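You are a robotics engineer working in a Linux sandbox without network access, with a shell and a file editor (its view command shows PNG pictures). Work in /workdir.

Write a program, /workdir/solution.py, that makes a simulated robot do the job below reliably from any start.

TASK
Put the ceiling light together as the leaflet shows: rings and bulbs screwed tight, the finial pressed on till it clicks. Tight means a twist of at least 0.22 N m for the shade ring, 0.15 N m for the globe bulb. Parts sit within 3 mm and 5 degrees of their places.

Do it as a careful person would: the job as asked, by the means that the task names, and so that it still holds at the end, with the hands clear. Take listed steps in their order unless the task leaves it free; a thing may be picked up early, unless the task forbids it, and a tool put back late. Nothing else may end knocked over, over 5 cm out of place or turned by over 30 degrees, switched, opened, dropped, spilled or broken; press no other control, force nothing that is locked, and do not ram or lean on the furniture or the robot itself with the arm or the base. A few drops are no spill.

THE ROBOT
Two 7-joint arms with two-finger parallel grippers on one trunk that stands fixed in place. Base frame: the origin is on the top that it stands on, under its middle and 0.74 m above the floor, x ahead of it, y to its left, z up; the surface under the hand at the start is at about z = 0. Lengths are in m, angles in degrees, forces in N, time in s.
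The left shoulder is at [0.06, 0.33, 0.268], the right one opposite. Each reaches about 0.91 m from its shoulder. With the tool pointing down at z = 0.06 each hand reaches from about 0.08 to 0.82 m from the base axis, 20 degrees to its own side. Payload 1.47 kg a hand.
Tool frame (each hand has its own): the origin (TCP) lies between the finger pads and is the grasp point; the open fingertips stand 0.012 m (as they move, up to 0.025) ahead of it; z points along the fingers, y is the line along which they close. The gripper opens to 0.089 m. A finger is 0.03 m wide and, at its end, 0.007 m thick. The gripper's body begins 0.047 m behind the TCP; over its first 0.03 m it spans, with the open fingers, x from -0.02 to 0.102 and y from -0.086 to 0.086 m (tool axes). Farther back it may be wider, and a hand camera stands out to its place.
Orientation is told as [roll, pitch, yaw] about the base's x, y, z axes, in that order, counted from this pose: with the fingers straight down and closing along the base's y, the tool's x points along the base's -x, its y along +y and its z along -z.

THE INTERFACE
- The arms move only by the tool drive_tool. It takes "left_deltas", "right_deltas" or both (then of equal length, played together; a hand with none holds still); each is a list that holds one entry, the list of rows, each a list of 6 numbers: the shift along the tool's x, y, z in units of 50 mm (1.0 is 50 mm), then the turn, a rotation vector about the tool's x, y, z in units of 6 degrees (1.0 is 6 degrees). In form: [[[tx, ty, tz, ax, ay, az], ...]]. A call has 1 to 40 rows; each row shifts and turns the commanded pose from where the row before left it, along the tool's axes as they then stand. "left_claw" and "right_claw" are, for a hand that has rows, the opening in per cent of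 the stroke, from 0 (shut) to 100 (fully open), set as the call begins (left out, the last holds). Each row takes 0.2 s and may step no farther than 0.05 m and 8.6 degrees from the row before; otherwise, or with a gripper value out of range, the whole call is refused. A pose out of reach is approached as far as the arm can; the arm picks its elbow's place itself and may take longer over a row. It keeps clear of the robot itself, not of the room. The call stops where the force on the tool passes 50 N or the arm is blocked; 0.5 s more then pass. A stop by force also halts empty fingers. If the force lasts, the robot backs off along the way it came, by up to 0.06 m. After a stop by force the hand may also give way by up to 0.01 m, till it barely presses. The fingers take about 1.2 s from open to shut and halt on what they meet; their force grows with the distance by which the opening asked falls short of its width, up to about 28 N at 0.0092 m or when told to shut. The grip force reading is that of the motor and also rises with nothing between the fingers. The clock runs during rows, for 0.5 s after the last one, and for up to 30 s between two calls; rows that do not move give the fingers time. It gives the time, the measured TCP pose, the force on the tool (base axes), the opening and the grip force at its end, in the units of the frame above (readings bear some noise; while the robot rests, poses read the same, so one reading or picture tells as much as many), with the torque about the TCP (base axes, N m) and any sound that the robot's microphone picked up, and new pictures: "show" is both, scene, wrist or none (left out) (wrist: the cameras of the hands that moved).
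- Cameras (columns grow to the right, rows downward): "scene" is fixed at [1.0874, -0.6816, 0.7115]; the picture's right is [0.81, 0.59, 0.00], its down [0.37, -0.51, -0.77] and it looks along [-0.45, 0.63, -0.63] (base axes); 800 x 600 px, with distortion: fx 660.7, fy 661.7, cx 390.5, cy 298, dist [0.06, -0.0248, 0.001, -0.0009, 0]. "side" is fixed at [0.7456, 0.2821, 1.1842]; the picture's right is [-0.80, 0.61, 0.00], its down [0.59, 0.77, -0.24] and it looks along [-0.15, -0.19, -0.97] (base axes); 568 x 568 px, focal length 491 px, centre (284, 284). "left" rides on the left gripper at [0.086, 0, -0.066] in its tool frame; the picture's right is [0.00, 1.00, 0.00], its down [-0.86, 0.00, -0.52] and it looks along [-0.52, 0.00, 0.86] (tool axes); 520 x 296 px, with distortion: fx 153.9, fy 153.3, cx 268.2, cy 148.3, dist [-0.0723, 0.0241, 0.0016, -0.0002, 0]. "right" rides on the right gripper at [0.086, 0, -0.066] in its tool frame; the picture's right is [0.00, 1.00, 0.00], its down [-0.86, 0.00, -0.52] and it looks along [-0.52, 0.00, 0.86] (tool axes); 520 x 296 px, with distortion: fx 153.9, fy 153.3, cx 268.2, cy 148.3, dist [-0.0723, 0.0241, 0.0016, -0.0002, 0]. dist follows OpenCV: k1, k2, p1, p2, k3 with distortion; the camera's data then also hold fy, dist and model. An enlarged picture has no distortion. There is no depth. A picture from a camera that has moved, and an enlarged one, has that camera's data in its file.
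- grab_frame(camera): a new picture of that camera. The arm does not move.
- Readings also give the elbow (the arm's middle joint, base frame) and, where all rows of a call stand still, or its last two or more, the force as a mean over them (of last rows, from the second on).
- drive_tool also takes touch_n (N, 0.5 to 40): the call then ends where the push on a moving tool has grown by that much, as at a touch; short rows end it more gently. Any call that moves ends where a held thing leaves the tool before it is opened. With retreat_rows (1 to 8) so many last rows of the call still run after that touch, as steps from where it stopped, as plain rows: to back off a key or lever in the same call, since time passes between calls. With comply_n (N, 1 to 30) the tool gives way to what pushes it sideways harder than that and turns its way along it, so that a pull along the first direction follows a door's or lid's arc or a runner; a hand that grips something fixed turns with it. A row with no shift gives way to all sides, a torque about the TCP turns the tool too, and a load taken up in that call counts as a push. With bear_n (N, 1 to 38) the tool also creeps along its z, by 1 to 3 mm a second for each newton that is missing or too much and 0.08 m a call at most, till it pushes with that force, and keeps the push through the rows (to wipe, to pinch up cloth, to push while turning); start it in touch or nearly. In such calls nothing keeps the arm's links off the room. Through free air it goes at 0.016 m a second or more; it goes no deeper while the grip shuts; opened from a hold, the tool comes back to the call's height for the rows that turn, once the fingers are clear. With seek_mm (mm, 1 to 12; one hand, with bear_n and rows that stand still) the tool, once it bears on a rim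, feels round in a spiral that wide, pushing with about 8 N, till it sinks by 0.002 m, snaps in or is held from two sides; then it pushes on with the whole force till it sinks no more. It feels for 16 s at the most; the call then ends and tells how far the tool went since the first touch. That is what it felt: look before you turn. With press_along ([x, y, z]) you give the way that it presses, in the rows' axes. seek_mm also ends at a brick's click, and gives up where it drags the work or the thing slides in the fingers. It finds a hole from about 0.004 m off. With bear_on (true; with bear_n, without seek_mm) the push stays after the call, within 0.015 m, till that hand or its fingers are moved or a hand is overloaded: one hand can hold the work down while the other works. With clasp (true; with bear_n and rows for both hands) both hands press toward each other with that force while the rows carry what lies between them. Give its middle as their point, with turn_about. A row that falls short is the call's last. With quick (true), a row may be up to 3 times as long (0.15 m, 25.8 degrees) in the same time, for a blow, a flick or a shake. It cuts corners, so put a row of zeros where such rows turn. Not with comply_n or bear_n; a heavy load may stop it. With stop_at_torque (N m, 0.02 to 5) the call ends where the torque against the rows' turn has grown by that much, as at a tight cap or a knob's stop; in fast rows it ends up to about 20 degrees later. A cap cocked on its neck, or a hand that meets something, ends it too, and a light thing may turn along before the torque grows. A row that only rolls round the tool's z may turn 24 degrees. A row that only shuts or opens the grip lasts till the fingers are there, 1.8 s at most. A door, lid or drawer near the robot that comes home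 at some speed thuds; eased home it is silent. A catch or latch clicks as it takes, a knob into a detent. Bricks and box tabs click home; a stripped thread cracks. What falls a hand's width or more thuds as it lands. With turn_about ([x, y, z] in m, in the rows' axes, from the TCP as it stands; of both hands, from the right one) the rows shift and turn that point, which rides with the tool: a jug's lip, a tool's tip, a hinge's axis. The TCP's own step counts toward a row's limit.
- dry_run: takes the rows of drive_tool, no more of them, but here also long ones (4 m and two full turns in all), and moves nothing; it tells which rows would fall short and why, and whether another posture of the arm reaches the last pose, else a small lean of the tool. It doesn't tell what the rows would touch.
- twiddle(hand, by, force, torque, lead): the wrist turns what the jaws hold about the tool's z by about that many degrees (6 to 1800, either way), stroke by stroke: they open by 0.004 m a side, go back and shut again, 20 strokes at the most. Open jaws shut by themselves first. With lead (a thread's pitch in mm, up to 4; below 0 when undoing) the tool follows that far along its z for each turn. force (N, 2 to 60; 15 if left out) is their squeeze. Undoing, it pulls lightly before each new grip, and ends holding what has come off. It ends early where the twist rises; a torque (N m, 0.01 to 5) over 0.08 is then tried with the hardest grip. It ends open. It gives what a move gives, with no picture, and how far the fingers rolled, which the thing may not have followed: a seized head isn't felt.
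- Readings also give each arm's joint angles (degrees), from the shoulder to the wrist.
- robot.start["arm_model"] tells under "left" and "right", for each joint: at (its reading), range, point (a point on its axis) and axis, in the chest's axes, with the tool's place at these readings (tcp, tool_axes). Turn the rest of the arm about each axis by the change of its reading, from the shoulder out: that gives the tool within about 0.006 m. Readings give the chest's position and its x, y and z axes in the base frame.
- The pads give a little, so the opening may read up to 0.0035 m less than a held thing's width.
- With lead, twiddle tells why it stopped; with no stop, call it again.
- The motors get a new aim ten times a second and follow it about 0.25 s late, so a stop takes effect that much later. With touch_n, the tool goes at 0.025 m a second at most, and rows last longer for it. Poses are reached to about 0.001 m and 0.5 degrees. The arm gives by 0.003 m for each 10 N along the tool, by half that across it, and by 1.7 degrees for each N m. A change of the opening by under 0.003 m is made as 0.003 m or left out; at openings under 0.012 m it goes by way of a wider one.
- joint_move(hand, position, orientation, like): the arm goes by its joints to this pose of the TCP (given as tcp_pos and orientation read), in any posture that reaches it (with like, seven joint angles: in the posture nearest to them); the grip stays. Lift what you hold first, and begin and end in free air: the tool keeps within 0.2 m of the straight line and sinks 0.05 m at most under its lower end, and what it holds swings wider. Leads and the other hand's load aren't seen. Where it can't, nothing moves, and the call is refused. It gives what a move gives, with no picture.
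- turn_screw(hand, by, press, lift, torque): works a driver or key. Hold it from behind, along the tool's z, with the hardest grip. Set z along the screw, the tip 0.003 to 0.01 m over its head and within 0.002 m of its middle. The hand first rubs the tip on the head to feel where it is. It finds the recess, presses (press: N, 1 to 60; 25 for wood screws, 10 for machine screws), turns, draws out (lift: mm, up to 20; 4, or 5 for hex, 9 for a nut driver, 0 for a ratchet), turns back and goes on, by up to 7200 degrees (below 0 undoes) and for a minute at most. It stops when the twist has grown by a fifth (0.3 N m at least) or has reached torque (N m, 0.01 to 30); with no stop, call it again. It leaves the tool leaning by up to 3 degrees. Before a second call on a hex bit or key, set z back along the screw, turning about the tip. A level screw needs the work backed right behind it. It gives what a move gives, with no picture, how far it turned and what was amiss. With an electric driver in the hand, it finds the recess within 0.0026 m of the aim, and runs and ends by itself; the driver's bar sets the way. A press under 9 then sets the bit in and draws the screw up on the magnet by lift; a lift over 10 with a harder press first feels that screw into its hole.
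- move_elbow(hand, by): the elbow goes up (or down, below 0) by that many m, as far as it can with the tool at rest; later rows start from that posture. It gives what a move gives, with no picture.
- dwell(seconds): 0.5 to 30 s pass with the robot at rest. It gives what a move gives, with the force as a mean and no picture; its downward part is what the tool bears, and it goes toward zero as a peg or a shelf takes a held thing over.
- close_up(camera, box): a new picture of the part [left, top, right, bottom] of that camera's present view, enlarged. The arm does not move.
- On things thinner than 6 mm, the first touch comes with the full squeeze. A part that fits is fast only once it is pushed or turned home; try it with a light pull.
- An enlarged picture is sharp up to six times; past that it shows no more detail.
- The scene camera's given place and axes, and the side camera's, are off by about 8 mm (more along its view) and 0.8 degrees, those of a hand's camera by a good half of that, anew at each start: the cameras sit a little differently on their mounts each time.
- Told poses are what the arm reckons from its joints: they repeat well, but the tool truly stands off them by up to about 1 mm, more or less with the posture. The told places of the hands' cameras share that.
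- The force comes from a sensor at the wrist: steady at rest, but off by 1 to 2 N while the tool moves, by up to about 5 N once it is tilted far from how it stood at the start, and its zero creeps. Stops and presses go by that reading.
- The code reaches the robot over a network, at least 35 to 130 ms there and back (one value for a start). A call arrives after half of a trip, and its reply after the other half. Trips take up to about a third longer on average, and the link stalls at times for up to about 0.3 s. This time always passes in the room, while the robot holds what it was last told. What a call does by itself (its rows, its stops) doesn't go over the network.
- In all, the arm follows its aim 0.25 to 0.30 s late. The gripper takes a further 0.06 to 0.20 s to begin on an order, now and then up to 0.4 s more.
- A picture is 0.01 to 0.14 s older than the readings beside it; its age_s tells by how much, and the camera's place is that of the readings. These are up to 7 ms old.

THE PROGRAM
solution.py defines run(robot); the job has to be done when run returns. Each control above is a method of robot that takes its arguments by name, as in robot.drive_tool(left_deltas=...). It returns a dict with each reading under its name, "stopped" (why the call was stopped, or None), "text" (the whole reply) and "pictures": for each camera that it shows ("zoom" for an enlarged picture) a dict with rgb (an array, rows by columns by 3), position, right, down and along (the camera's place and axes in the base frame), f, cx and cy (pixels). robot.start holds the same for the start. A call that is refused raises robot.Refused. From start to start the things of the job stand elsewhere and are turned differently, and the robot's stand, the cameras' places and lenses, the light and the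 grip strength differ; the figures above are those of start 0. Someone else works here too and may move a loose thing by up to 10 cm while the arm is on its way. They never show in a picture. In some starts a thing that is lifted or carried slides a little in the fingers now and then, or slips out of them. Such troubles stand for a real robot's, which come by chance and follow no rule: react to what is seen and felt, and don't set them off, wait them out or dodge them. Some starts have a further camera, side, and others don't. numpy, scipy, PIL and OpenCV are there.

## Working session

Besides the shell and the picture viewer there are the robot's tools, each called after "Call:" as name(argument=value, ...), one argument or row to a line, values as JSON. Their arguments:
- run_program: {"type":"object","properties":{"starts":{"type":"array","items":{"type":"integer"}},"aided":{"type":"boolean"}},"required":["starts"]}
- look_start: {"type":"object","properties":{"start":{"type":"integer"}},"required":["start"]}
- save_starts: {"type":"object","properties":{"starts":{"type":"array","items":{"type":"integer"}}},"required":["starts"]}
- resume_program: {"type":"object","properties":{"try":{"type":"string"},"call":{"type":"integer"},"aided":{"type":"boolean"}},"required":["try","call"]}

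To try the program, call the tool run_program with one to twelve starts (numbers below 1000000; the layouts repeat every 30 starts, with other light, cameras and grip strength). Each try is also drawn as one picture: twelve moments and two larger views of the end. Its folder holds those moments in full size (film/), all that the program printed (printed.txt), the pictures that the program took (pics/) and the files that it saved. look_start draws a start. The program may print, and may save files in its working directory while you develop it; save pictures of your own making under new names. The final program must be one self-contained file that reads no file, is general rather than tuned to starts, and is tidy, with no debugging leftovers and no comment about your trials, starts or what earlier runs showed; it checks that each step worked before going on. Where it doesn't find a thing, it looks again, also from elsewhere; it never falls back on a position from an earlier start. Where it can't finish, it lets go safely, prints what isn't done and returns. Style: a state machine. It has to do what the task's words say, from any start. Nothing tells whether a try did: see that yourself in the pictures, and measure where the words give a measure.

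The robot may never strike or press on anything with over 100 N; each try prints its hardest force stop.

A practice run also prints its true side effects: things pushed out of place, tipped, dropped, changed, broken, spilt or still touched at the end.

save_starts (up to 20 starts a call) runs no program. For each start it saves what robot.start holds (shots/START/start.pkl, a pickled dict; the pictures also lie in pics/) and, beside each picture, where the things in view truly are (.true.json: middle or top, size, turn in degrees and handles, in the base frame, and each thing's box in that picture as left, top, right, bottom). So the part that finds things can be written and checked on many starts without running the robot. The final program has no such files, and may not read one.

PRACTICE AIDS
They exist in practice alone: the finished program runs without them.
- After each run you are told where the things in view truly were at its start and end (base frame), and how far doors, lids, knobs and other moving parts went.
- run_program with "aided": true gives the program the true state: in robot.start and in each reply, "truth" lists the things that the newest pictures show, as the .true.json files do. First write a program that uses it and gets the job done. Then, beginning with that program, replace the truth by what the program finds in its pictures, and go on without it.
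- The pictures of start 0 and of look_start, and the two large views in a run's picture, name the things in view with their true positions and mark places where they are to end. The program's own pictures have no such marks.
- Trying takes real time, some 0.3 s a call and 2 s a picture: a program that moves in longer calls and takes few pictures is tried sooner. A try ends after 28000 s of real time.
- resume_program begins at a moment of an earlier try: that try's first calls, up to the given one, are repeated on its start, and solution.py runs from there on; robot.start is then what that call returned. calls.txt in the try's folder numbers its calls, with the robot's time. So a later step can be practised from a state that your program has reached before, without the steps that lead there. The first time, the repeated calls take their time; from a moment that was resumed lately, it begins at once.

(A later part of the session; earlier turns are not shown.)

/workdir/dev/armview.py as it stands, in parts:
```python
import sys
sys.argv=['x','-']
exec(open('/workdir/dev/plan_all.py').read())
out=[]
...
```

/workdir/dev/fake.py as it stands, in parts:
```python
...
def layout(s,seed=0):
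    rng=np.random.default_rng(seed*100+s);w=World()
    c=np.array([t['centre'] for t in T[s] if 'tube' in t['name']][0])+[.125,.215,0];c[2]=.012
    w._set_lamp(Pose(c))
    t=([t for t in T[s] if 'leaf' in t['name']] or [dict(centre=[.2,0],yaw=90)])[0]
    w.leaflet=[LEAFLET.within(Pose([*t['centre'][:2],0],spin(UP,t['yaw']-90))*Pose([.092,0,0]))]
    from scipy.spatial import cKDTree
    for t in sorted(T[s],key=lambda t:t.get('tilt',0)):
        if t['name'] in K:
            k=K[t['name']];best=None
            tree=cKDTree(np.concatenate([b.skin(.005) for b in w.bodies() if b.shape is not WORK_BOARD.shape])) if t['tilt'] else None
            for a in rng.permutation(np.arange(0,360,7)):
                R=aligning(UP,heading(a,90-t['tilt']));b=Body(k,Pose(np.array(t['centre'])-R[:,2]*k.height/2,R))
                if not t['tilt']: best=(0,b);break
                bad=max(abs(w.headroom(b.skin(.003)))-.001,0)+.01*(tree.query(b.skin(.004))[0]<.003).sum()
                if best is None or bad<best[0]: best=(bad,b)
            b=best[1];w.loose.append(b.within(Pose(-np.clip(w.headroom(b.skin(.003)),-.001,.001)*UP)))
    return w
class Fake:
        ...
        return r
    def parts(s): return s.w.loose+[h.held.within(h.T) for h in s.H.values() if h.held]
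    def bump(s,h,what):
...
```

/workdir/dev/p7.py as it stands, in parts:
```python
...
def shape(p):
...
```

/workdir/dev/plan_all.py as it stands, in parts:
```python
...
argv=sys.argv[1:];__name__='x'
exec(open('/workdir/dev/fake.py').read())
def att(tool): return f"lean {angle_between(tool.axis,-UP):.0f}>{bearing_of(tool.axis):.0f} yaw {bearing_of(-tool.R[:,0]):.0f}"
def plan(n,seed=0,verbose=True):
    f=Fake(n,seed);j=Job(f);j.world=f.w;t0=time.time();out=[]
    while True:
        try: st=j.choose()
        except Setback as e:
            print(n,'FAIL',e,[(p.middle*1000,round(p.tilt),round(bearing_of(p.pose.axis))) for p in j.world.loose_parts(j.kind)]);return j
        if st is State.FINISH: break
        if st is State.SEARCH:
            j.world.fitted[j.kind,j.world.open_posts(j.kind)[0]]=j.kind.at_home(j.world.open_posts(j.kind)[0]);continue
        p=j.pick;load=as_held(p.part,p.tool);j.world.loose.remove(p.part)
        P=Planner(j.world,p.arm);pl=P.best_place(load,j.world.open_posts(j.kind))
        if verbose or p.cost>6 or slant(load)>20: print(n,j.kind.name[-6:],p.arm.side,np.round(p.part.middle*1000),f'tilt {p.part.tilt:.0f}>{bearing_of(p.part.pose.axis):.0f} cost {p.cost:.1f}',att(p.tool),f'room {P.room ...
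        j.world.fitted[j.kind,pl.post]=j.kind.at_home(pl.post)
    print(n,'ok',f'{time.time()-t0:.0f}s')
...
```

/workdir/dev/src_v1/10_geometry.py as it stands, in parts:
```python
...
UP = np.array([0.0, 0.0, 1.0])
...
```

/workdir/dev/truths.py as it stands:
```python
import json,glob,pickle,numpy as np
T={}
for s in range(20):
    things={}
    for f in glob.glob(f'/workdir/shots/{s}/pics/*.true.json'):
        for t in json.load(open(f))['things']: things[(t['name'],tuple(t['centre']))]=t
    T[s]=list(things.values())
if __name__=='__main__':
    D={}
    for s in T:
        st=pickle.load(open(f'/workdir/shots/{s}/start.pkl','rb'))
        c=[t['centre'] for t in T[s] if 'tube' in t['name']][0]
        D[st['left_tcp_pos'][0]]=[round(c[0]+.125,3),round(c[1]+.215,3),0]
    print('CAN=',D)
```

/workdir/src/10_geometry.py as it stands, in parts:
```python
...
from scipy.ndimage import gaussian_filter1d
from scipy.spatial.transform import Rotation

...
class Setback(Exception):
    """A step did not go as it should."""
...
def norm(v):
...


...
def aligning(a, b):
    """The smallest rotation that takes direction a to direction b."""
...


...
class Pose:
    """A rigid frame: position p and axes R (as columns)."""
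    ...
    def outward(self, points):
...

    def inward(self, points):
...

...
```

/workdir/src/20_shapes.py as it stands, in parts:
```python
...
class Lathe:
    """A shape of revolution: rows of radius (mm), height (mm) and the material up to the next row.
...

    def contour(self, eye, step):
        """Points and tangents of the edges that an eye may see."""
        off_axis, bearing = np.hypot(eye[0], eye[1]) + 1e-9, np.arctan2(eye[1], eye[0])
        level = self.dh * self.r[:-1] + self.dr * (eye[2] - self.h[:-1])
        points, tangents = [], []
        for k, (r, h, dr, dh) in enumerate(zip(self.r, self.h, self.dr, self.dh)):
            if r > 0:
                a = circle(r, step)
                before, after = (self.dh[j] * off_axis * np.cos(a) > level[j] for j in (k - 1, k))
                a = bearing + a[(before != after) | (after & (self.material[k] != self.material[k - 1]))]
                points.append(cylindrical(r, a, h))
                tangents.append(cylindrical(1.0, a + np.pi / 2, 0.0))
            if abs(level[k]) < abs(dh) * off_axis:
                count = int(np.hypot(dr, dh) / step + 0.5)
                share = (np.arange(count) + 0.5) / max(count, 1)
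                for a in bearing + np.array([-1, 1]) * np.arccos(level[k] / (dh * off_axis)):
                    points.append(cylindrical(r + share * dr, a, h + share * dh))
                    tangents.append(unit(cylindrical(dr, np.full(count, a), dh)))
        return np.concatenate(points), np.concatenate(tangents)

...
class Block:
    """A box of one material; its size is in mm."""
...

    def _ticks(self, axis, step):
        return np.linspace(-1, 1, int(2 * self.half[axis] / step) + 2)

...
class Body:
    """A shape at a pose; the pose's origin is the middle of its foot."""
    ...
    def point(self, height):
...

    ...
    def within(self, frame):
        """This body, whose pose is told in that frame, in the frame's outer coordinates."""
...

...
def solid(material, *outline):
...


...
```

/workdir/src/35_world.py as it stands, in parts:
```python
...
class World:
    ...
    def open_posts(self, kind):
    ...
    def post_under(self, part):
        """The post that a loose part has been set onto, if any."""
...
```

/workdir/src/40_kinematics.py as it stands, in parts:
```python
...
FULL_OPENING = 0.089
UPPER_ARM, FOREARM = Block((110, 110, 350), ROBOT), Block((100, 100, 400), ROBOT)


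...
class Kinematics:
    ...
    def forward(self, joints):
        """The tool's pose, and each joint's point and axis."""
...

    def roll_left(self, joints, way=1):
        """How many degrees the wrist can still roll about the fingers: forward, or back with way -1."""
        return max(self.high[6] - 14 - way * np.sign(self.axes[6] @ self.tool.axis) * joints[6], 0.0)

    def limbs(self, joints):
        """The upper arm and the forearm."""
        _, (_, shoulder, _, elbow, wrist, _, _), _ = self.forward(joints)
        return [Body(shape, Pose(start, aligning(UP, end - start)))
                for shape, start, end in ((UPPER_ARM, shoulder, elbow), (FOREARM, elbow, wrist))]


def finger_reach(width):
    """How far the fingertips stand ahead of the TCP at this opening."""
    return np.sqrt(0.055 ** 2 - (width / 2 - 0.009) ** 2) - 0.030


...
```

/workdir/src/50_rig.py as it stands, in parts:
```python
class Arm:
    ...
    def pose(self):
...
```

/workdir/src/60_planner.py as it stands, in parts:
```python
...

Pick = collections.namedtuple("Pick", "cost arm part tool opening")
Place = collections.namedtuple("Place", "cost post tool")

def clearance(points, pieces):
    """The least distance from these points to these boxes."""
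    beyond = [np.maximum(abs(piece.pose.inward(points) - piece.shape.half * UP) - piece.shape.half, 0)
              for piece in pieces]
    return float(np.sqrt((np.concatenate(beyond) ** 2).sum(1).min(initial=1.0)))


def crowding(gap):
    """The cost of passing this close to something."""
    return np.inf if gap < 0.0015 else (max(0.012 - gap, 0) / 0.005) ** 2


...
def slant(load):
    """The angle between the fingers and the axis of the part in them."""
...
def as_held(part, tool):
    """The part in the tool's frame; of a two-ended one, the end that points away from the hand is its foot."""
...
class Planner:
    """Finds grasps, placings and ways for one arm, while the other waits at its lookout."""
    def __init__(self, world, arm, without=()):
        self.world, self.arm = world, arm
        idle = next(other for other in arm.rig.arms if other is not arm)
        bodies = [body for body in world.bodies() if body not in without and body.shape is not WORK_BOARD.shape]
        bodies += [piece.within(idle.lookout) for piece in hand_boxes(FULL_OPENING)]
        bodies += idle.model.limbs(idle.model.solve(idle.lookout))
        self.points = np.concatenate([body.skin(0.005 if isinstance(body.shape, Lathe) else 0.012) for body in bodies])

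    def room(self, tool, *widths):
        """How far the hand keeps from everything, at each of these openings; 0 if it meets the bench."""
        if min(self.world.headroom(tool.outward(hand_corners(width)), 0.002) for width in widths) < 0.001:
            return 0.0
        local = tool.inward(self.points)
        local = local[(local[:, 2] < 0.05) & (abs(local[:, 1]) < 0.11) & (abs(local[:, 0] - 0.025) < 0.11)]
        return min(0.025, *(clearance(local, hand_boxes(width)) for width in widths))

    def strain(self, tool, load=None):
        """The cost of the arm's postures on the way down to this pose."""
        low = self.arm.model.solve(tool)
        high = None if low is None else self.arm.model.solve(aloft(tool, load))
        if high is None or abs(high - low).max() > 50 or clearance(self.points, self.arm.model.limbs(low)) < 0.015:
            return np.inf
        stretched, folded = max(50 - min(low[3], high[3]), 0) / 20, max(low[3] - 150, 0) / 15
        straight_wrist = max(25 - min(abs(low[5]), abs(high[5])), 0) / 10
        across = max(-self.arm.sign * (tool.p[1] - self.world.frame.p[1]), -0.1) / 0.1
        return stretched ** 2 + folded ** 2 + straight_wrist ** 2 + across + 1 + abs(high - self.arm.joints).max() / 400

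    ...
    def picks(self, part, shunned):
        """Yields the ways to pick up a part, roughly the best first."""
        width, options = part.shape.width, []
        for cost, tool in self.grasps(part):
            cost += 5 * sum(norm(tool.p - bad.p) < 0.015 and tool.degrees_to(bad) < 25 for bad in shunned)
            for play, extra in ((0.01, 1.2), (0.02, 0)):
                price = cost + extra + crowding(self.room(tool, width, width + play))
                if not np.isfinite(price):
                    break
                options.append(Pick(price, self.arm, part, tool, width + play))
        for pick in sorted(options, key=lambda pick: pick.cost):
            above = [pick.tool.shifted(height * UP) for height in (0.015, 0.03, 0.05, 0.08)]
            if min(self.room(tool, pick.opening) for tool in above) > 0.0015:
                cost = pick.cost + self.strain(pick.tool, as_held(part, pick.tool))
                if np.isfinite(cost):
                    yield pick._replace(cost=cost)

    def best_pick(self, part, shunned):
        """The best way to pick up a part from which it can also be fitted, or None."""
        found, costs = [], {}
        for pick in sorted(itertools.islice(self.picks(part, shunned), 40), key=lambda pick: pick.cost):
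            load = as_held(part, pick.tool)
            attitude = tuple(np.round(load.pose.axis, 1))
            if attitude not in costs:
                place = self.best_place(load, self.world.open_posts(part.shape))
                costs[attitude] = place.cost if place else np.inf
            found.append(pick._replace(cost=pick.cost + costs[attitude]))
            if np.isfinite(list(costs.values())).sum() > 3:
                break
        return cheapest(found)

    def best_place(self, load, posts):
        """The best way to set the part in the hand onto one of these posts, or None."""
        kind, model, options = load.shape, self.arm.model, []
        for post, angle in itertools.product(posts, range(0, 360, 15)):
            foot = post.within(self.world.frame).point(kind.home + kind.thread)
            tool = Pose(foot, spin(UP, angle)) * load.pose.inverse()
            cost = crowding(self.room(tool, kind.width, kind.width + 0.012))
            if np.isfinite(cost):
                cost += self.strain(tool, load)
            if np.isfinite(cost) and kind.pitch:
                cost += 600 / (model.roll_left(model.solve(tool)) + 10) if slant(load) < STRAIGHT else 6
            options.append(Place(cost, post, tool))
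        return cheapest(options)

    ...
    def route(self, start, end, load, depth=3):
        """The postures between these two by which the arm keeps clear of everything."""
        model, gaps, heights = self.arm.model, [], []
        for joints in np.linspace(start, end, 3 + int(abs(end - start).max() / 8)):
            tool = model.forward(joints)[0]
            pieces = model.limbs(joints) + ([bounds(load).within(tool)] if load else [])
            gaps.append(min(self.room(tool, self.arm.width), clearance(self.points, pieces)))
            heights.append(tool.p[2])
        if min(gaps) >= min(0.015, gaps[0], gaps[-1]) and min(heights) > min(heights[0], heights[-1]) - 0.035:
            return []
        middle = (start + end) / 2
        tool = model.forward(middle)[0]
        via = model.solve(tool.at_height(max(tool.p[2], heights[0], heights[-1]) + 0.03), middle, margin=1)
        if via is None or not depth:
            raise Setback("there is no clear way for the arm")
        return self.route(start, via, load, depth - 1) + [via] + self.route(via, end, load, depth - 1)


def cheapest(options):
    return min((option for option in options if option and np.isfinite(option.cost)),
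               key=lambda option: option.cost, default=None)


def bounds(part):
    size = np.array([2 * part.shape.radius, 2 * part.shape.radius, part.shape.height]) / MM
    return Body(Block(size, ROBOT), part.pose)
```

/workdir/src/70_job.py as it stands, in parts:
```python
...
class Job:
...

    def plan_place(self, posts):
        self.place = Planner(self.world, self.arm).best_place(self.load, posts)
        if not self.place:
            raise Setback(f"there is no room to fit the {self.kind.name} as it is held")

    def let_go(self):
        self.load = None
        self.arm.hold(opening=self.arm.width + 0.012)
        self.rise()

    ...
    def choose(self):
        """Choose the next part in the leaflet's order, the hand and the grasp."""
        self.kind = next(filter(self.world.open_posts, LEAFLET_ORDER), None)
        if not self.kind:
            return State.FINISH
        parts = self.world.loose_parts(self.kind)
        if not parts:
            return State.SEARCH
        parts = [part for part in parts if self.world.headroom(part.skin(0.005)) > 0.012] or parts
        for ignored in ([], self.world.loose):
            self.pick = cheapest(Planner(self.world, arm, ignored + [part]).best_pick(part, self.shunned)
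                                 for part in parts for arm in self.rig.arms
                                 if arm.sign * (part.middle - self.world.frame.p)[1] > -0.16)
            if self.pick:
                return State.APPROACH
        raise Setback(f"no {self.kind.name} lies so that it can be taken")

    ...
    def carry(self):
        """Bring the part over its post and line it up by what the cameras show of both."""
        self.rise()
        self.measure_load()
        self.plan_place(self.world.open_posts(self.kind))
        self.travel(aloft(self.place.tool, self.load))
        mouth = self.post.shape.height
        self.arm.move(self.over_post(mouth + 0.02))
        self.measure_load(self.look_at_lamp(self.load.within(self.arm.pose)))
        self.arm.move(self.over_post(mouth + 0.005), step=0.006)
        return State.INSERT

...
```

View /workdir/tmp/arm.png

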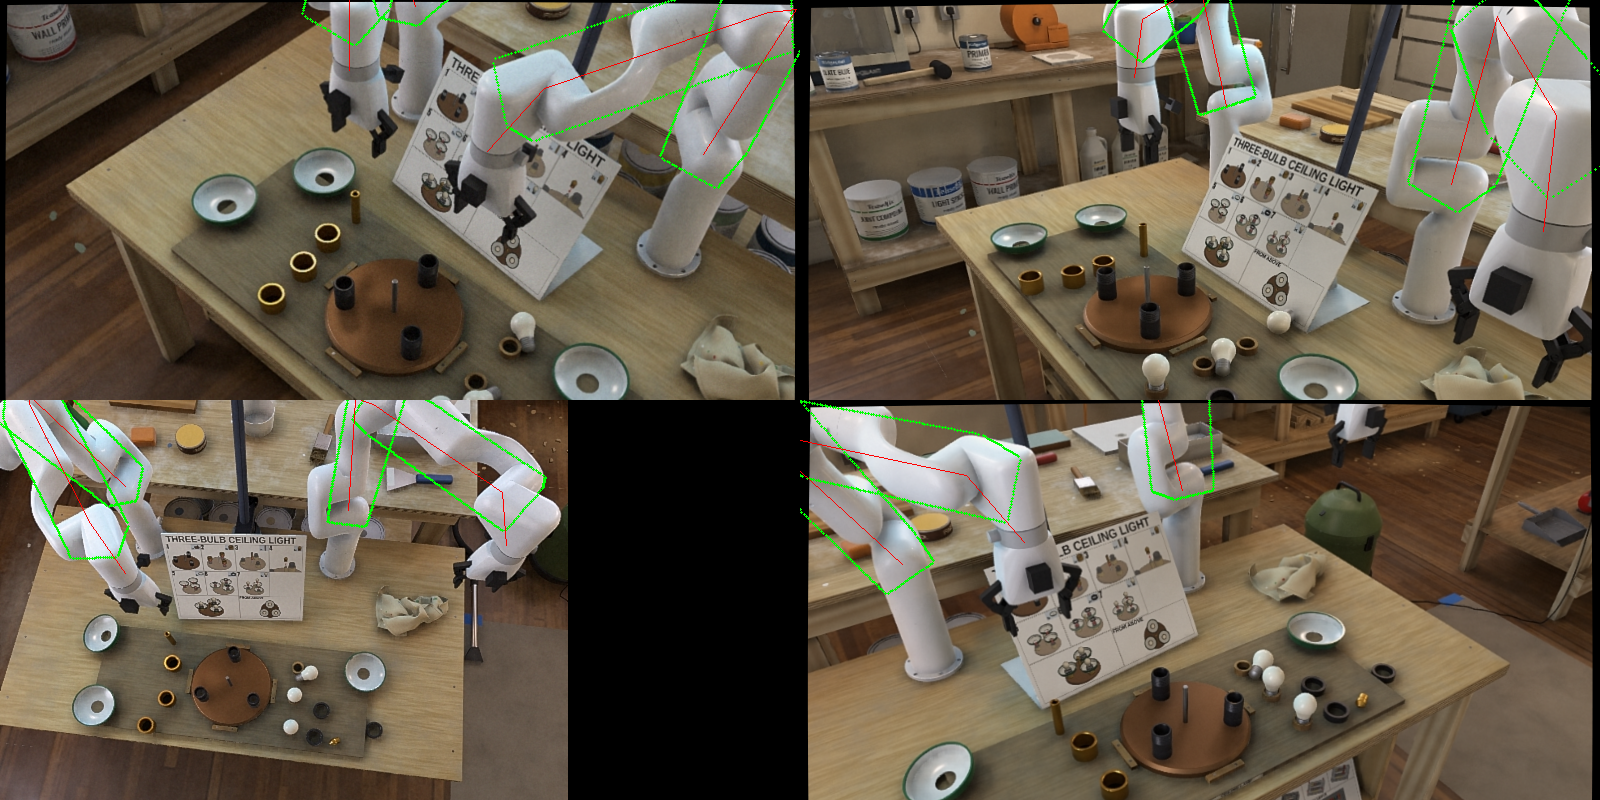

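```bash
cd /workdir && export OMP_NUM_THREADS=1; cat > dev/ed.py <<'EOF'
def sub(f,a,b):
    import glob
    f=glob.glob(f'/workdir/src/{f}*')[0] if f.isdigit() else '/workdir/'+f
    s=open(f).read()
    if isinstance(a,tuple):
        assert s.count(a[0])==1,(f,a[0],s.count(a[0]))
        i=s.index(a[0]);j=s.index(a[1],i+len(a[0])) if a[1] else len(s);s=s[:i]+b+s[j:]
    else:
        assert s.count(a)==1,(f,a,s.count(a));s=s.replace(a,b)
    open(f,'w').write(s)
EOF
python3 - <<'EOF'
exec(open('/workdir/dev/ed.py').read())
sub('40','UPPER_ARM, FOREARM = Block((110, 110, 350), ROBOT), Block((100, 100, 400), ROBOT)\n',
'''LIMBS = [Lathe(solid(ROBOT, (0, 0), (radius, 0), (radius, length), (0, length)))
         for radius, length in ((52, 320), (48, 150), (52, 390), (45, 150), (42, 190))]
''')
sub('40',('    def limbs(self','\n\ndef finger_reach'),'''    def limbs(self, joints):
        """The upper arm, the elbow, the forearm, the wrist and the strut beside it."""
        _, (_, shoulder, _, elbow, wrist, _, _), (_, _, upper, hinge, fore, knuckle, _) = self.forward(joints)
        spans = ((shoulder, upper), (elbow - 0.05 * hinge, hinge), (wrist + 0.04 * fore, -fore),
                 (wrist - 0.045 * knuckle, knuckle), (wrist + 0.075 * knuckle, -fore - 0.3 * knuckle))
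        return [Body(shape, Pose(start, aligning(UP, way))) for shape, (start, way) in zip(LIMBS, spans)]
''')
sub('60',('def clearance(','\n\ndef crowding'),'''def clearance(points, pieces):
    """The least distance from these points to these boxes and cylinders."""
    beyond = [piece.shape.beyond(piece.pose.inward(points) - piece.shape.height / 2 * UP) for piece in pieces]
    return float(np.sqrt(min((np.maximum(gaps, 0) ** 2).sum(1).min(initial=1.0) for gaps in beyond)))
''')
sub('20','''    def contour(self, eye, step):
        """Points and''','''    def beyond(self, points):
        """How far points, counted from the middle, lie outside the shape's bounds in each direction."""
        return np.stack([np.hypot(points[:, 0], points[:, 1]) - self.radius, abs(points[:, 2]) - self.height / 2], 1)

    def contour(self, eye, step):
        """Points and''')
sub('20','''    def _ticks(self''','''    def beyond(self, points):
        return abs(points) - self.half

    def _ticks(self''')
sub('60','([bounds(load).within(tool)] if load else [])','([load.within(tool)] if load else [])')
sub('60',('def bounds(part)',None),'')
sub('60','"cost arm part tool opening")','"cost arm part tool opening post")')
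sub('60','tool, width + play))','tool, width + play, None))') if False else None
sub('60','Pick(price, self.arm, part, tool, width + play)','Pick(price, self.arm, part, tool, width + play, None)')
sub('60',('    def best_pick(','    def best_place'),'''    def offers(self, part, shunned):
        """Yields good ways to pick up a part, each with a post and with the cost of fitting it there."""
        under, places = self.world.post_under(part), {}
        posts = [under] if under else self.world.open_posts(part.shape)
        for pick in sorted(itertools.islice(self.picks(part, shunned), 120), key=lambda pick: pick.cost):
            load = as_held(part, pick.tool)
            attitude = tuple(np.round(load.pose.axis, 1))
            for post in posts:
                served = sum(place is not None for key, place in places.items() if key[0] is post)
                if (post, attitude) not in places and served < 3:
                    place = places[post, attitude] = self.best_place(load, [post])
                    if place:
                        yield pick._replace(cost=pick.cost + place.cost, post=post)

''')
sub('60','def cheapest(options):','''def first_of_best_plan(offers, parts, posts):
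    """Share the posts out among the parts at the least cost, and give the easiest pick of that plan."""
    best = {(part, post): cheapest(pick for pick in offers if pick.part is part and pick.post is post)
            for part in parts for post in posts}
    plans = [[best[pair] for pair in zip(parts, order)] for order in itertools.permutations(posts)]
    return cheapest(min(plans, key=lambda plan: sum(pick.cost if pick else 100 for pick in plan)))


def cheapest(options):''')
sub('70',('            self.pick = cheapest(Planner','            if self.pick:'),'''            offers = [pick for part in parts for arm in self.rig.arms
                      if arm.model.within_reach(part.middle)
                      for pick in Planner(self.world, arm, ignored + [part]).offers(part, self.shunned)]
            self.pick = first_of_best_plan(offers, parts, self.world.open_posts(self.kind))
''')
sub('40','    def roll_left(','''    def within_reach(self, point):
        return norm((point - self.points[1])[:2]) < 0.78

    def roll_left(''')
sub('dev/fake.py',"pieces" if False else "def parts(s)","def parts(s)")
EOF
python3 - <<'EOF'
import pickle
s=pickle.load(open('/workdir/shots/0/start.pkl','rb'))
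import sys
sys.argv=['x','-']
exec(open('/workdir/dev/plan_all.py').read())
r=Rig(Fake(0))
for a in r.arms: print(a.model.forward(np.zeros(7))[2].round(1).tolist())
EOF
python3 dev/armview.py; (python3 dev/plan_all.py 0 > tmp/a.txt 2>&1 & python3 dev/plan_all.py 13 > tmp/b.txt 2>&1; wait); cat tmp/a.txt tmp/b.txt
```

```text
[[0.0, 0.0, -1.0], [0.0, 1.0, 0.0], [-0.0, -0.0, -1.0], [0.0, 1.0, -0.0], [0.0, 0.0, -1.0], [0.0, 1.0, 0.0], [0.0, 0.0, -1.0]]
[[0.0, 0.0, 1.0], [-0.0, 1.0, 0.0], [-0.0, -0.0, 1.0], [-0.0, 1.0, 0.0], [-0.0, -0.0, 1.0], [0.0, 1.0, -0.0], [-0.0, -0.0, 1.0]]
0 sleeve right [ 498. -208.   29.] tilt 0>53 cost 2.1 lean 0>0 yaw -45 room 24 slant 0 -> -60 lean 0>98 yaw -0 2.0
0 sleeve right [ 579. -155.   29.] tilt 0>53 cost 2.9 lean 0>0 yaw -75 room 17 slant 0 -> 180 lean 0>128 yaw -0 2.8
0 sleeve right [ 677. -224.   29.] tilt 0>53 cost 4.5 lean 0>0 yaw -30 room 17 slant 0 -> 60 lean 0>83 yaw -0 4.3
0 m tube right [ 425. -185.   53.] tilt 0>53 cost 3.9 lean 0>0 yaw -15 room 25 slant 0 -> 0 lean 0>53 yaw -15 3.8
0 finial left [670. 461.  23.] tilt 93>-178 cost 6.0 lean 50>2 yaw -178 room 19 slant 43 -> 0 lean 43>32 yaw 32 2.8
0  shade left [436. 458.  27.] tilt 0>53 cost 0.4 lean 15>150 yaw 60 room 25 slant 15 -> 60 lean 15>-150 yaw 120 0.2
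0  shade right [ 412. -362.   27.] tilt 0>53 cost 0.4 lean 15>-90 yaw -0 room 25 slant 15 -> -60 lean 15>135 yaw -135 0.3
0  shade right [ 670. -354.   27.] tilt 0>53 cost 0.6 lean 15>30 yaw -60 room 25 slant 15 -> 180 lean 15>90 yaw -0 0.4
0 e ring left [680. 325.  20.] tilt 0>53 cost 3.8 lean 0>0 yaw 75 room 25 slant 0 -> 60 lean 0>-67 yaw -45 3.6
0 e ring left [574. 323.  20.] tilt 0>53 cost 5.4 lean 0>0 yaw 45 room 25 slant 0 -> -60 lean 0>-52 yaw -60 5.2
0 e ring left [569. 421.  20.] tilt 0>53 cost 12.3 lean 20>-150 yaw 30 room 25 slant 20 -> 180 lean 20>180 yaw 0 8.0
0 e bulb left [565. 235.  50.] tilt 0>53 cost 10.6 lean 20>-135 yaw 45 room 17 slant 20 -> 60 lean 20>-105 yaw 75 6.3
0 e bulb left [498. 268.  31.] tilt 78>140 cost 11.4 lean 38>-77 yaw 137 room 8 slant 50 -> 180 lean 50>20 yaw -14 7.1
0 e bulb right [431. 211.  31.] tilt 78>-52 cost 15.1 lean 26>91 yaw -42 room 4 slant 58 -> -60 lean 58>101 yaw 101 6.5
0 ok 133s
13 sleeve right [506. -85.  29.] tilt 0>53 cost 2.0 lean 0>0 yaw -30 room 25 slant 0 -> -60 lean 0>83 yaw -0 1.9
13 sleeve right [588. -85.  29.] tilt 0>53 cost 2.8 lean 0>0 yaw -30 room 25 slant 0 -> 180 lean 0>83 yaw -0 2.7
13 sleeve right [714. -77.  29.] tilt 0>53 cost 7.9 lean 20>0 yaw -0 room 25 slant 20 -> 60 lean 20>30 yaw 30 3.6
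13 m tube right [425. -85.  53.] tilt 0>53 cost 3.9 lean 0>0 yaw -0 room 25 slant 0 -> 0 lean 0>-7 yaw -60 3.8
13 finial left [679. 555.  23.] tilt 93>-108 cost 7.5 lean 30>72 yaw 72 room 12 slant 63 -> 0 lean 63>-123 yaw 57 3.9
13  shade right [ 658. -301.   27.] tilt 0>53 cost 0.2 lean 15>45 yaw -45 room 25 slant 15 -> -60 lean 15>60 yaw -30 0.1
13  shade left [457. 546.  27.] tilt 0>53 cost 0.4 lean 15>150 yaw 60 room 25 slant 15 -> 60 lean 15>-165 yaw 105 0.2
13  shade right [ 446. -320.   26.] tilt 15>-80 cost 0.7 lean 1>12 yaw -165 room 25 slant 15 -> 180 lean 15>90 yaw -0 0.4
13 e ring left [610. 563.  20.] tilt 0>53 cost 3.8 lean 0>0 yaw 120 room 25 slant 0 -> 60 lean 0>-97 yaw -30 3.6
13 e ring left [680. 425.  20.] tilt 0>53 cost 5.4 lean 0>0 yaw 60 room 15 slant 0 -> -60 lean 0>-52 yaw -45 5.2
13 e ring left [595. 425.  20.] tilt 0>53 cost 12.8 lean 20>180 yaw 180 room 12 slant 20 -> 180 lean 20>150 yaw 150 8.2
13 e bulb left [665. 335.  50.] tilt 0>53 cost 2.9 lean 0>0 yaw 45 room 25 slant 0 -> 60 lean 0>-22 yaw -30 2.7
13 e bulb right [338. 317.  20.] tilt 79>-31 cost 11.0 lean 40>149 yaw -31 room 16 slant 39 -> -60 lean 39>-1 yaw -1 6.3
13 e bulb left [565. 335.  50.] tilt 0>53 cost 11.4 lean 20>-135 yaw 45 room 17 slant 20 -> 180 lean 20>-120 yaw 60 7.1
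13 ok 130s
```

View /workdir/tmp/arm.png

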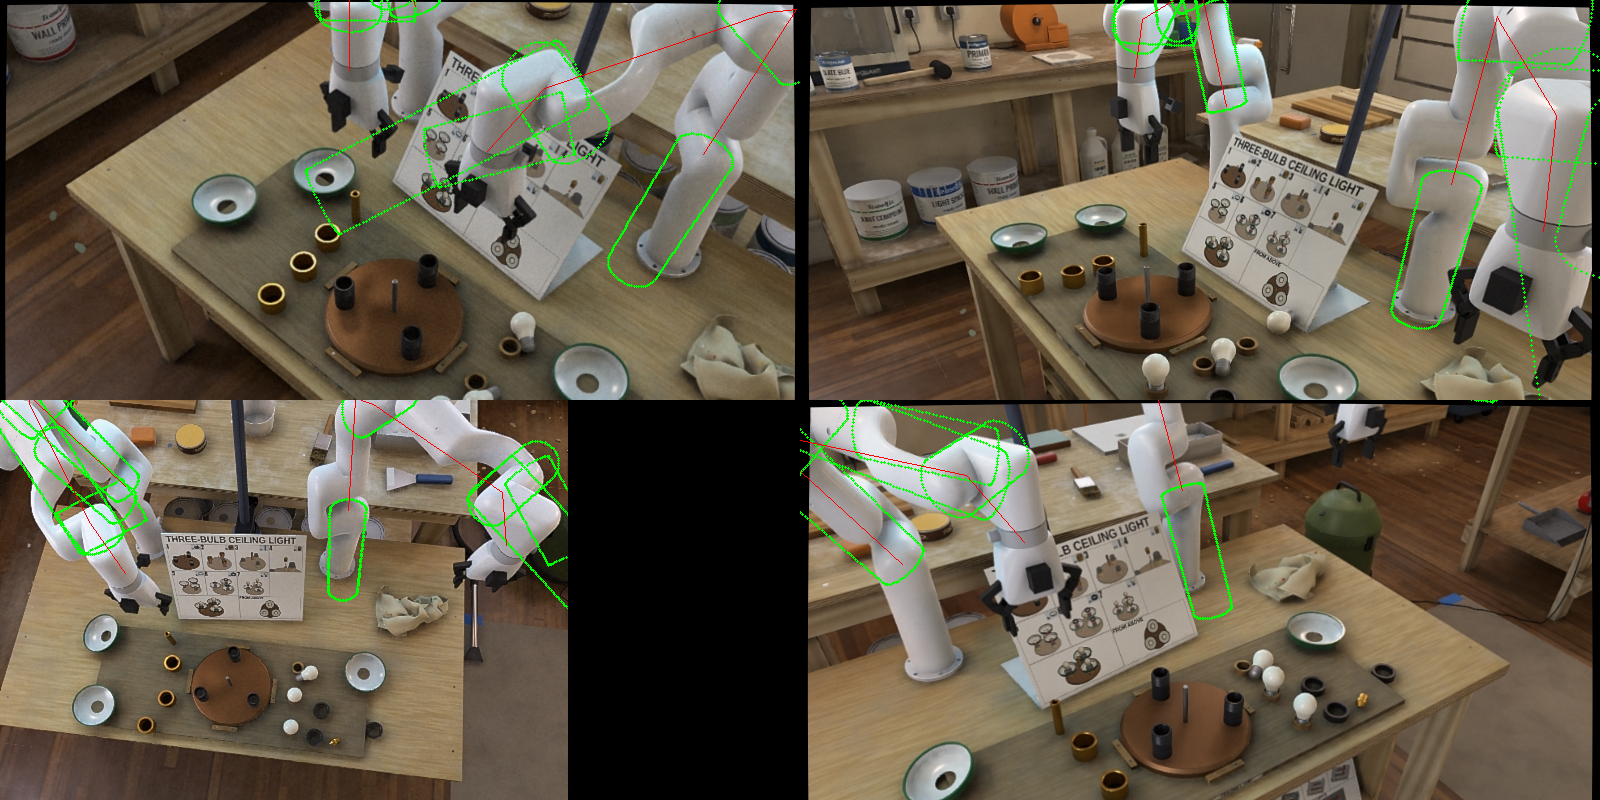

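```bash
cd /workdir && export OMP_NUM_THREADS=1; python3 - <<'EOF'
exec(open('/workdir/dev/ed.py').read())
sub('40',('        _, (_, shoulder','        return [Body(shape'),'''        _, (_, shoulder, bend, elbow, wrist, _, _), (_, _, _, hinge, fore, knuckle, _) = self.forward(joints)
        back = fore * np.sign(fore @ (elbow - wrist))
        spans = ((shoulder, bend - shoulder), (elbow - 0.05 * hinge, hinge), (wrist - 0.04 * back, back),
                 (wrist + 0.045 * knuckle, -knuckle), (wrist - 0.075 * knuckle, back + 0.3 * knuckle))
''')
sub('60','''for body in bodies])

    def room''','''for body in bodies])
        self.sparse = self.points[np.unique(np.round(self.points / 0.012), axis=0, return_index=True)[1]]

    def elbow_room(self, pieces):
        """How far these limbs or loads keep from everything."""
        lowest = min(min(piece.pose.p[2], piece.point(piece.shape.height)[2]) - piece.shape.radius for piece in pieces)
        return clearance(self.sparse[self.sparse[:, 2] > lowest - 0.025], pieces)

    def room''')
sub('60','clearance(self.points, self.arm.model.limbs(low)) < 0.015','self.elbow_room(self.arm.model.limbs(low)) < 0.012')
sub('60','clearance(self.points, pieces)))','self.elbow_room(pieces)))')
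sub('60','''        local = tool.inward(self.points)
''','''        local = tool.inward(self.points[self.index.query_ball_point(tool.outward([0.01, 0, -0.09]), 0.14)])
''')
sub('60','''        self.sparse =''','''        self.index = cKDTree(self.points, balanced_tree=False)
        self.sparse =''')
sub('10','from scipy.spatial.transform','from scipy.spatial import cKDTree\nfrom scipy.spatial.transform')
EOF
python3 dev/armview.py; (python3 -m cProfile -o tmp/prof dev/plan_all.py 0 > tmp/a.txt 2>&1 & python3 dev/plan_all.py 13 > tmp/b.txt 2>&1; wait); tail -n 7 tmp/a.txt; cat tmp/b.txt; python3 -c "
import pstats;pstats.Stats('/workdir/tmp/prof').sort_stats('cumtime').print_stats(22)" | cut -c1-130 | tail -n 24
```

```text
0 e ring left [680. 325.  20.] tilt 0>53 cost 3.8 lean 0>0 yaw 75 room 25 slant 0 -> 60 lean 0>-67 yaw -45 3.6
0 e ring left [574. 323.  20.] tilt 0>53 cost 4.6 lean 0>0 yaw 45 room 25 slant 0 -> 180 lean 0>-52 yaw -60 4.4
0 e ring left [569. 421.  20.] tilt 0>53 cost 5.4 lean 0>0 yaw 90 room 25 slant 0 -> -60 lean 0>-97 yaw -60 5.2
0 e bulb left [565. 235.  50.] tilt 0>53 cost 2.9 lean 0>0 yaw 60 room 16 slant 0 -> 60 lean 0>-52 yaw -45 2.8
0 e bulb left [498. 268.  31.] tilt 78>140 cost 11.4 lean 38>-77 yaw 137 room 8 slant 50 -> 180 lean 50>5 yaw -29 7.1
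0 e bulb right [431. 211.  31.] tilt 78>-52 cost 15.1 lean 26>91 yaw -42 room 4 slant 58 -> -60 lean 58>101 yaw 101 6.5
0 ok 58s
13 sleeve right [506. -85.  29.] tilt 0>53 cost 2.0 lean 0>0 yaw -30 room 25 slant 0 -> -60 lean 0>83 yaw -0 1.9
13 sleeve right [588. -85.  29.] tilt 0>53 cost 2.8 lean 0>0 yaw -30 room 25 slant 0 -> 180 lean 0>83 yaw -0 2.7
13 sleeve right [714. -77.  29.] tilt 0>53 cost 7.9 lean 20>0 yaw -0 room 25 slant 20 -> 60 lean 20>30 yaw 30 3.6
13 m tube right [425. -85.  53.] tilt 0>53 cost 3.9 lean 0>0 yaw -0 room 25 slant 0 -> 0 lean 0>-7 yaw -60 3.8
13 finial left [679. 555.  23.] tilt 93>-108 cost 5.9 lean 50>72 yaw -108 room 10 slant 43 -> 0 lean 43>12 yaw 12 2.7
13  shade right [ 658. -301.   27.] tilt 0>53 cost 0.2 lean 15>45 yaw -45 room 25 slant 15 -> -60 lean 15>60 yaw -30 0.1
13  shade left [457. 546.  27.] tilt 0>53 cost 0.4 lean 15>120 yaw 30 room 25 slant 15 -> 60 lean 15>-165 yaw 105 0.2
13  shade right [ 446. -320.   26.] tilt 15>-80 cost 0.7 lean 1>12 yaw -165 room 25 slant 15 -> 180 lean 15>90 yaw -0 0.4
13 e ring left [610. 563.  20.] tilt 0>53 cost 3.8 lean 0>0 yaw 120 room 25 slant 0 -> 60 lean 0>-97 yaw -30 3.6
13 e ring left [680. 425.  20.] tilt 0>53 cost 4.6 lean 0>0 yaw 60 room 15 slant 0 -> 180 lean 0>-52 yaw -45 4.4
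13 e ring left [595. 425.  20.] tilt 0>53 cost 5.4 lean 0>0 yaw 90 room 15 slant 0 -> -60 lean 0>-82 yaw -45 5.2
13 e bulb left [665. 335.  50.] tilt 0>53 cost 2.9 lean 0>0 yaw 45 room 25 slant 0 -> 60 lean 0>-22 yaw -30 2.7
13 e bulb left [565. 335.  50.] tilt 0>53 cost 4.5 lean 0>0 yaw 75 room 25 slant 0 -> 180 lean 0>-67 yaw -45 3.6
13 e bulb left [338. 317.  20.] tilt 79>-31 cost 9.9 lean 30>149 yaw 149 room 12 slant 49 -> -60 lean 49>-121 yaw 59 7.9
13 ok 47s
    408/1    0.007    0.000   58.663   58.663 {built-in method builtins.exec}
        1    0.000    0.000   58.663   58.663 dev/plan_all.py:1(<module>)
        1    0.002    0.002   58.276   58.276 dev/plan_all.py:5(plan)
       15    0.005    0.000   54.482    3.632 /workdir/src/70_job.py:181(choose)
      269    0.018    0.000   53.343    0.198 /workdir/src/60_planner.py:129(offers)
     9234    0.105    0.000   35.655    0.004 /workdir/src/60_planner.py:85(strain)
      249    0.070    0.000   30.516    0.123 /workdir/src/60_planner.py:143(best_place)
487041/278146    0.166    0.000   25.902    0.000 {built-in method builtins.sorted}
     2791    0.064    0.000   25.806    0.009 /workdir/src/60_planner.py:112(picks)
    16981    2.825    0.000   25.666    0.002 /workdir/src/40_kinematics.py:33(solve)
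    46801    3.150    0.000   20.686    0.000 /workdir/src/60_planner.py:11(clearance)
    28121    2.190    0.000   18.840    0.001 /workdir/src/60_planner.py:77(room)
    68289    0.066    0.000   15.125    0.000 /workdir/src/60_planner.py:83(<genexpr>)
   150517    7.425    0.000   14.432    0.000 /workdir/src/40_kinematics.py:23(forward)
303360/221941    0.185    0.000   13.385    0.000 {built-in method builtins.min}
   562080    1.887    0.000    9.915    0.000 /workdir/src/60_planner.py:14(<genexpr>)
  1534405    8.334    0.000    8.334    0.000 {method 'reduce' of 'numpy.ufunc' objects}
   515435    0.171    0.000    7.188    0.000 {method 'sum' of 'numpy.ndarray' objects}
  1242338    6.751    0.000    6.751    0.000 {Rodrigues}
     6619    0.393    0.000    6.115    0.001 /workdir/src/60_planner.py:72(elbow_room)
  1098492    0.513    0.000    6.096    0.000 /workdir/src/10_geometry.py:32(turn)
```

View /workdir/tmp/arm.png

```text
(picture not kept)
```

```bash
cd /workdir && export OMP_NUM_THREADS=1; python3 - <<'EOF'
exec(open('/workdir/dev/ed.py').read())
sub('40',('        back = fore','        return [Body(shape'),'''        back = fore * np.sign(fore @ (elbow - wrist))
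        hinge, knuckle = np.sign(shoulder[1]) * np.array([hinge, knuckle])
        spans = ((shoulder, bend - shoulder), (elbow - 0.05 * hinge, hinge), (wrist - 0.04 * back, back),
                 (wrist - 0.045 * knuckle, knuckle), (wrist + 0.075 * knuckle, back - 0.3 * knuckle))
''')
sub('70','''        self.plan_place(self.world.open_posts(self.kind))
''','''        planner = Planner(self.world, self.arm)
        self.place = (planner.best_place(self.load, [self.pick.post])
                      or planner.best_place(self.load, self.world.open_posts(self.kind)))
        if not self.place:
            raise Setback(f"there is no room to fit the {self.kind.name} as it is held")
''')
sub('70',('    def plan_place(','    def let_go'),'')
sub('dev/plan_all.py','p.cost>6 or slant(load)>20','p.cost>(11 if slant(load)>21 else 6.5) or slant(load)>55')
EOF
(timeout 560 python3 -u dev/plan_all.py 1 2 3 4 5 6 7 8 9 > tmp/a.txt 2>&1 & timeout 560 python3 -u dev/plan_all.py 10 11 12 14 15 16 17 18 19 > tmp/b.txt 2>&1; wait); cat tmp/a.txt tmp/b.txt
```

```text
1 ok 51s
2 finial left [724. 410.  23.] tilt 93>35 cost 7.6 lean 0>0 yaw -145 room 25 slant 93 -> 0 lean 93>-70 yaw -70 2.9
2 e ring left [519. 224.  20.] tilt 0>53 cost 7.9 lean 0>0 yaw 165 room 7 slant 0 -> -60 lean 0>-172 yaw -60 5.3
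2 e bulb right [437. 209.  31.] tilt 78>154 cost 12.5 lean 34>-2 yaw -40 room 9 slant 48 -> -60 lean 48>106 yaw -74 6.3
2 ok 55s
3 e bulb left [605. 255.  32.] tilt 79>-31 cost 11.4 lean 26>-174 yaw 139 room 12 slant 59 -> -60 lean 59>-124 yaw 56 7.9
3 ok 50s
4 e bulb left [486. 265.  31.] tilt 78>-17 cost 11.5 lean 34>-173 yaw -31 room 8 slant 48 -> -60 lean 48>-125 yaw -125 7.9
4 ok 51s
5 finial left [707. 132.  23.] tilt 93>35 cost 7.6 lean 0>0 yaw -145 room 25 slant 93 -> 0 lean 93>-70 yaw -70 2.9
5 e bulb left [635. 274.  32.] tilt 79>-150 cost 12.0 lean 57>3 yaw -143 room 9 slant 33 -> -60 lean 33>-1 yaw -40 7.9
5 ok 48s
6 sleeve right [724. -83.  29.] tilt 0>53 cost 7.9 lean 20>-45 yaw -45 room 25 slant 20 -> 60 lean 20>30 yaw 30 3.6
6 finial left [719. 399.  23.] tilt 93>21 cost 7.9 lean 0>0 yaw -159 room 25 slant 93 -> 0 lean 93>-69 yaw -69 3.3
6 e bulb left [423. 236.  31.] tilt 78>-101 cost 11.8 lean 47>48 yaw 80 room 11 slant 41 -> -60 lean 41>10 yaw 155 8.0
6 ok 42s
7 finial left [713. 423.  23.] tilt 93>-143 cost 8.8 lean 10>37 yaw 37 room 9 slant 83 -> 0 lean 83>-83 yaw 97 3.6
7 e bulb left [587. 266.  31.] tilt 78>-17 cost 11.8 lean 30>-150 yaw 170 room 11 slant 59 -> -60 lean 59>-117 yaw 99 7.8
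7 ok 45s
8 finial left [705. 264.  23.] tilt 93>-122 cost 7.9 lean 10>58 yaw 58 room 8 slant 83 -> 0 lean 83>-92 yaw 88 3.5
8 e ring left [350. 308.   8.] tilt 0>53 cost 6.6 lean 0>0 yaw 15 room 14 slant 0 -> -60 lean 0>-22 yaw -60 5.2
8 e bulb left [407. 226.  31.] tilt 78>77 cost 12.0 lean 46>-109 yaw -141 room 9 slant 32 -> 180 lean 32>-80 yaw 61 7.0
8 e bulb left [525. 221.  31.] tilt 78>-101 cost 13.4 lean 21>53 yaw -74 room 7 slant 59 -> -60 lean 59>15 yaw 51 8.1
8 ok 51s
9 e bulb left [629. 215.  32.] tilt 79>-136 cost 12.1 lean 34>19 yaw 57 room 8 slant 49 -> -60 lean 49>-118 yaw 62 7.9
9 ok 42s
10 e bulb left [530. 245.  31.] tilt 78>-122 cost 12.6 lean 50>22 yaw 22 room 15 slant 42 -> -60 lean 42>10 yaw 124 8.0
10 ok 54s
11 sleeve left [723.  76.  29.] tilt 0>53 cost 7.4 lean 20>45 yaw 45 room 8 slant 20 -> 60 lean 20>15 yaw 15 1.9
11 finial left [722. 127.  23.] tilt 93>-31 cost 8.7 lean 0>0 yaw 149 room 25 slant 93 -> 0 lean 93>59 yaw 59 3.6
11 e bulb left [481. 269.  31.] tilt 78>140 cost 11.2 lean 50>-58 yaw -58 room 9 slant 32 -> -60 lean 32>-74 yaw 67 7.8
11 ok 50s
12 ok 60s
14 FAIL no globe bulb lies so that it can be taken [(array([619. , 212. ,  31.5]), 79, -45)]
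15 finial left [672. 385.  23.] tilt 93>-52 cost 7.4 lean 10>128 yaw 128 room 25 slant 83 -> 0 lean 83>-97 yaw 83 3.6
15 e bulb left [430. 259.  31.] tilt 78>-38 cost 8.8 lean 20>142 yaw 142 room 9 slant 58 -> 60 lean 58>-128 yaw 52 6.3
15 e bulb left [553. 177.  31.] tilt 78>-80 cost 15.0 lean 20>157 yaw -87 room 4 slant 68 -> -60 lean 68>7 yaw 7 8.1
15 ok 53s
16 ok 45s
17 e bulb left [355. 280.  19.] tilt 78>84 cost 18.9 lean 52>-141 yaw 67 room 2 slant 48 -> -60 lean 48>28 yaw -34 9.1
17 ok 43s
18 finial left [697. 426.  23.] tilt 93>-157 cost 7.3 lean 10>23 yaw 23 room 25 slant 83 -> 0 lean 83>-97 yaw 83 3.5
18 e bulb right [499. 271.  31.] tilt 78>161 cost 14.4 lean 56>-8 yaw 25 room 8 slant 25 -> -60 lean 25>64 yaw -67 6.2
18 ok 48s
19 e bulb left [611. 350.  31.] tilt 78>-59 cost 11.1 lean 40>121 yaw 121 room 7 slant 38 -> 180 lean 38>-134 yaw 46 7.1
19 e bulb left [565. 283.  31.] tilt 79>-108 cost 16.2 lean 18>160 yaw -129 room 4 slant 79 -> -60 lean 79>39 yaw -21 8.1
19 ok 45s
```

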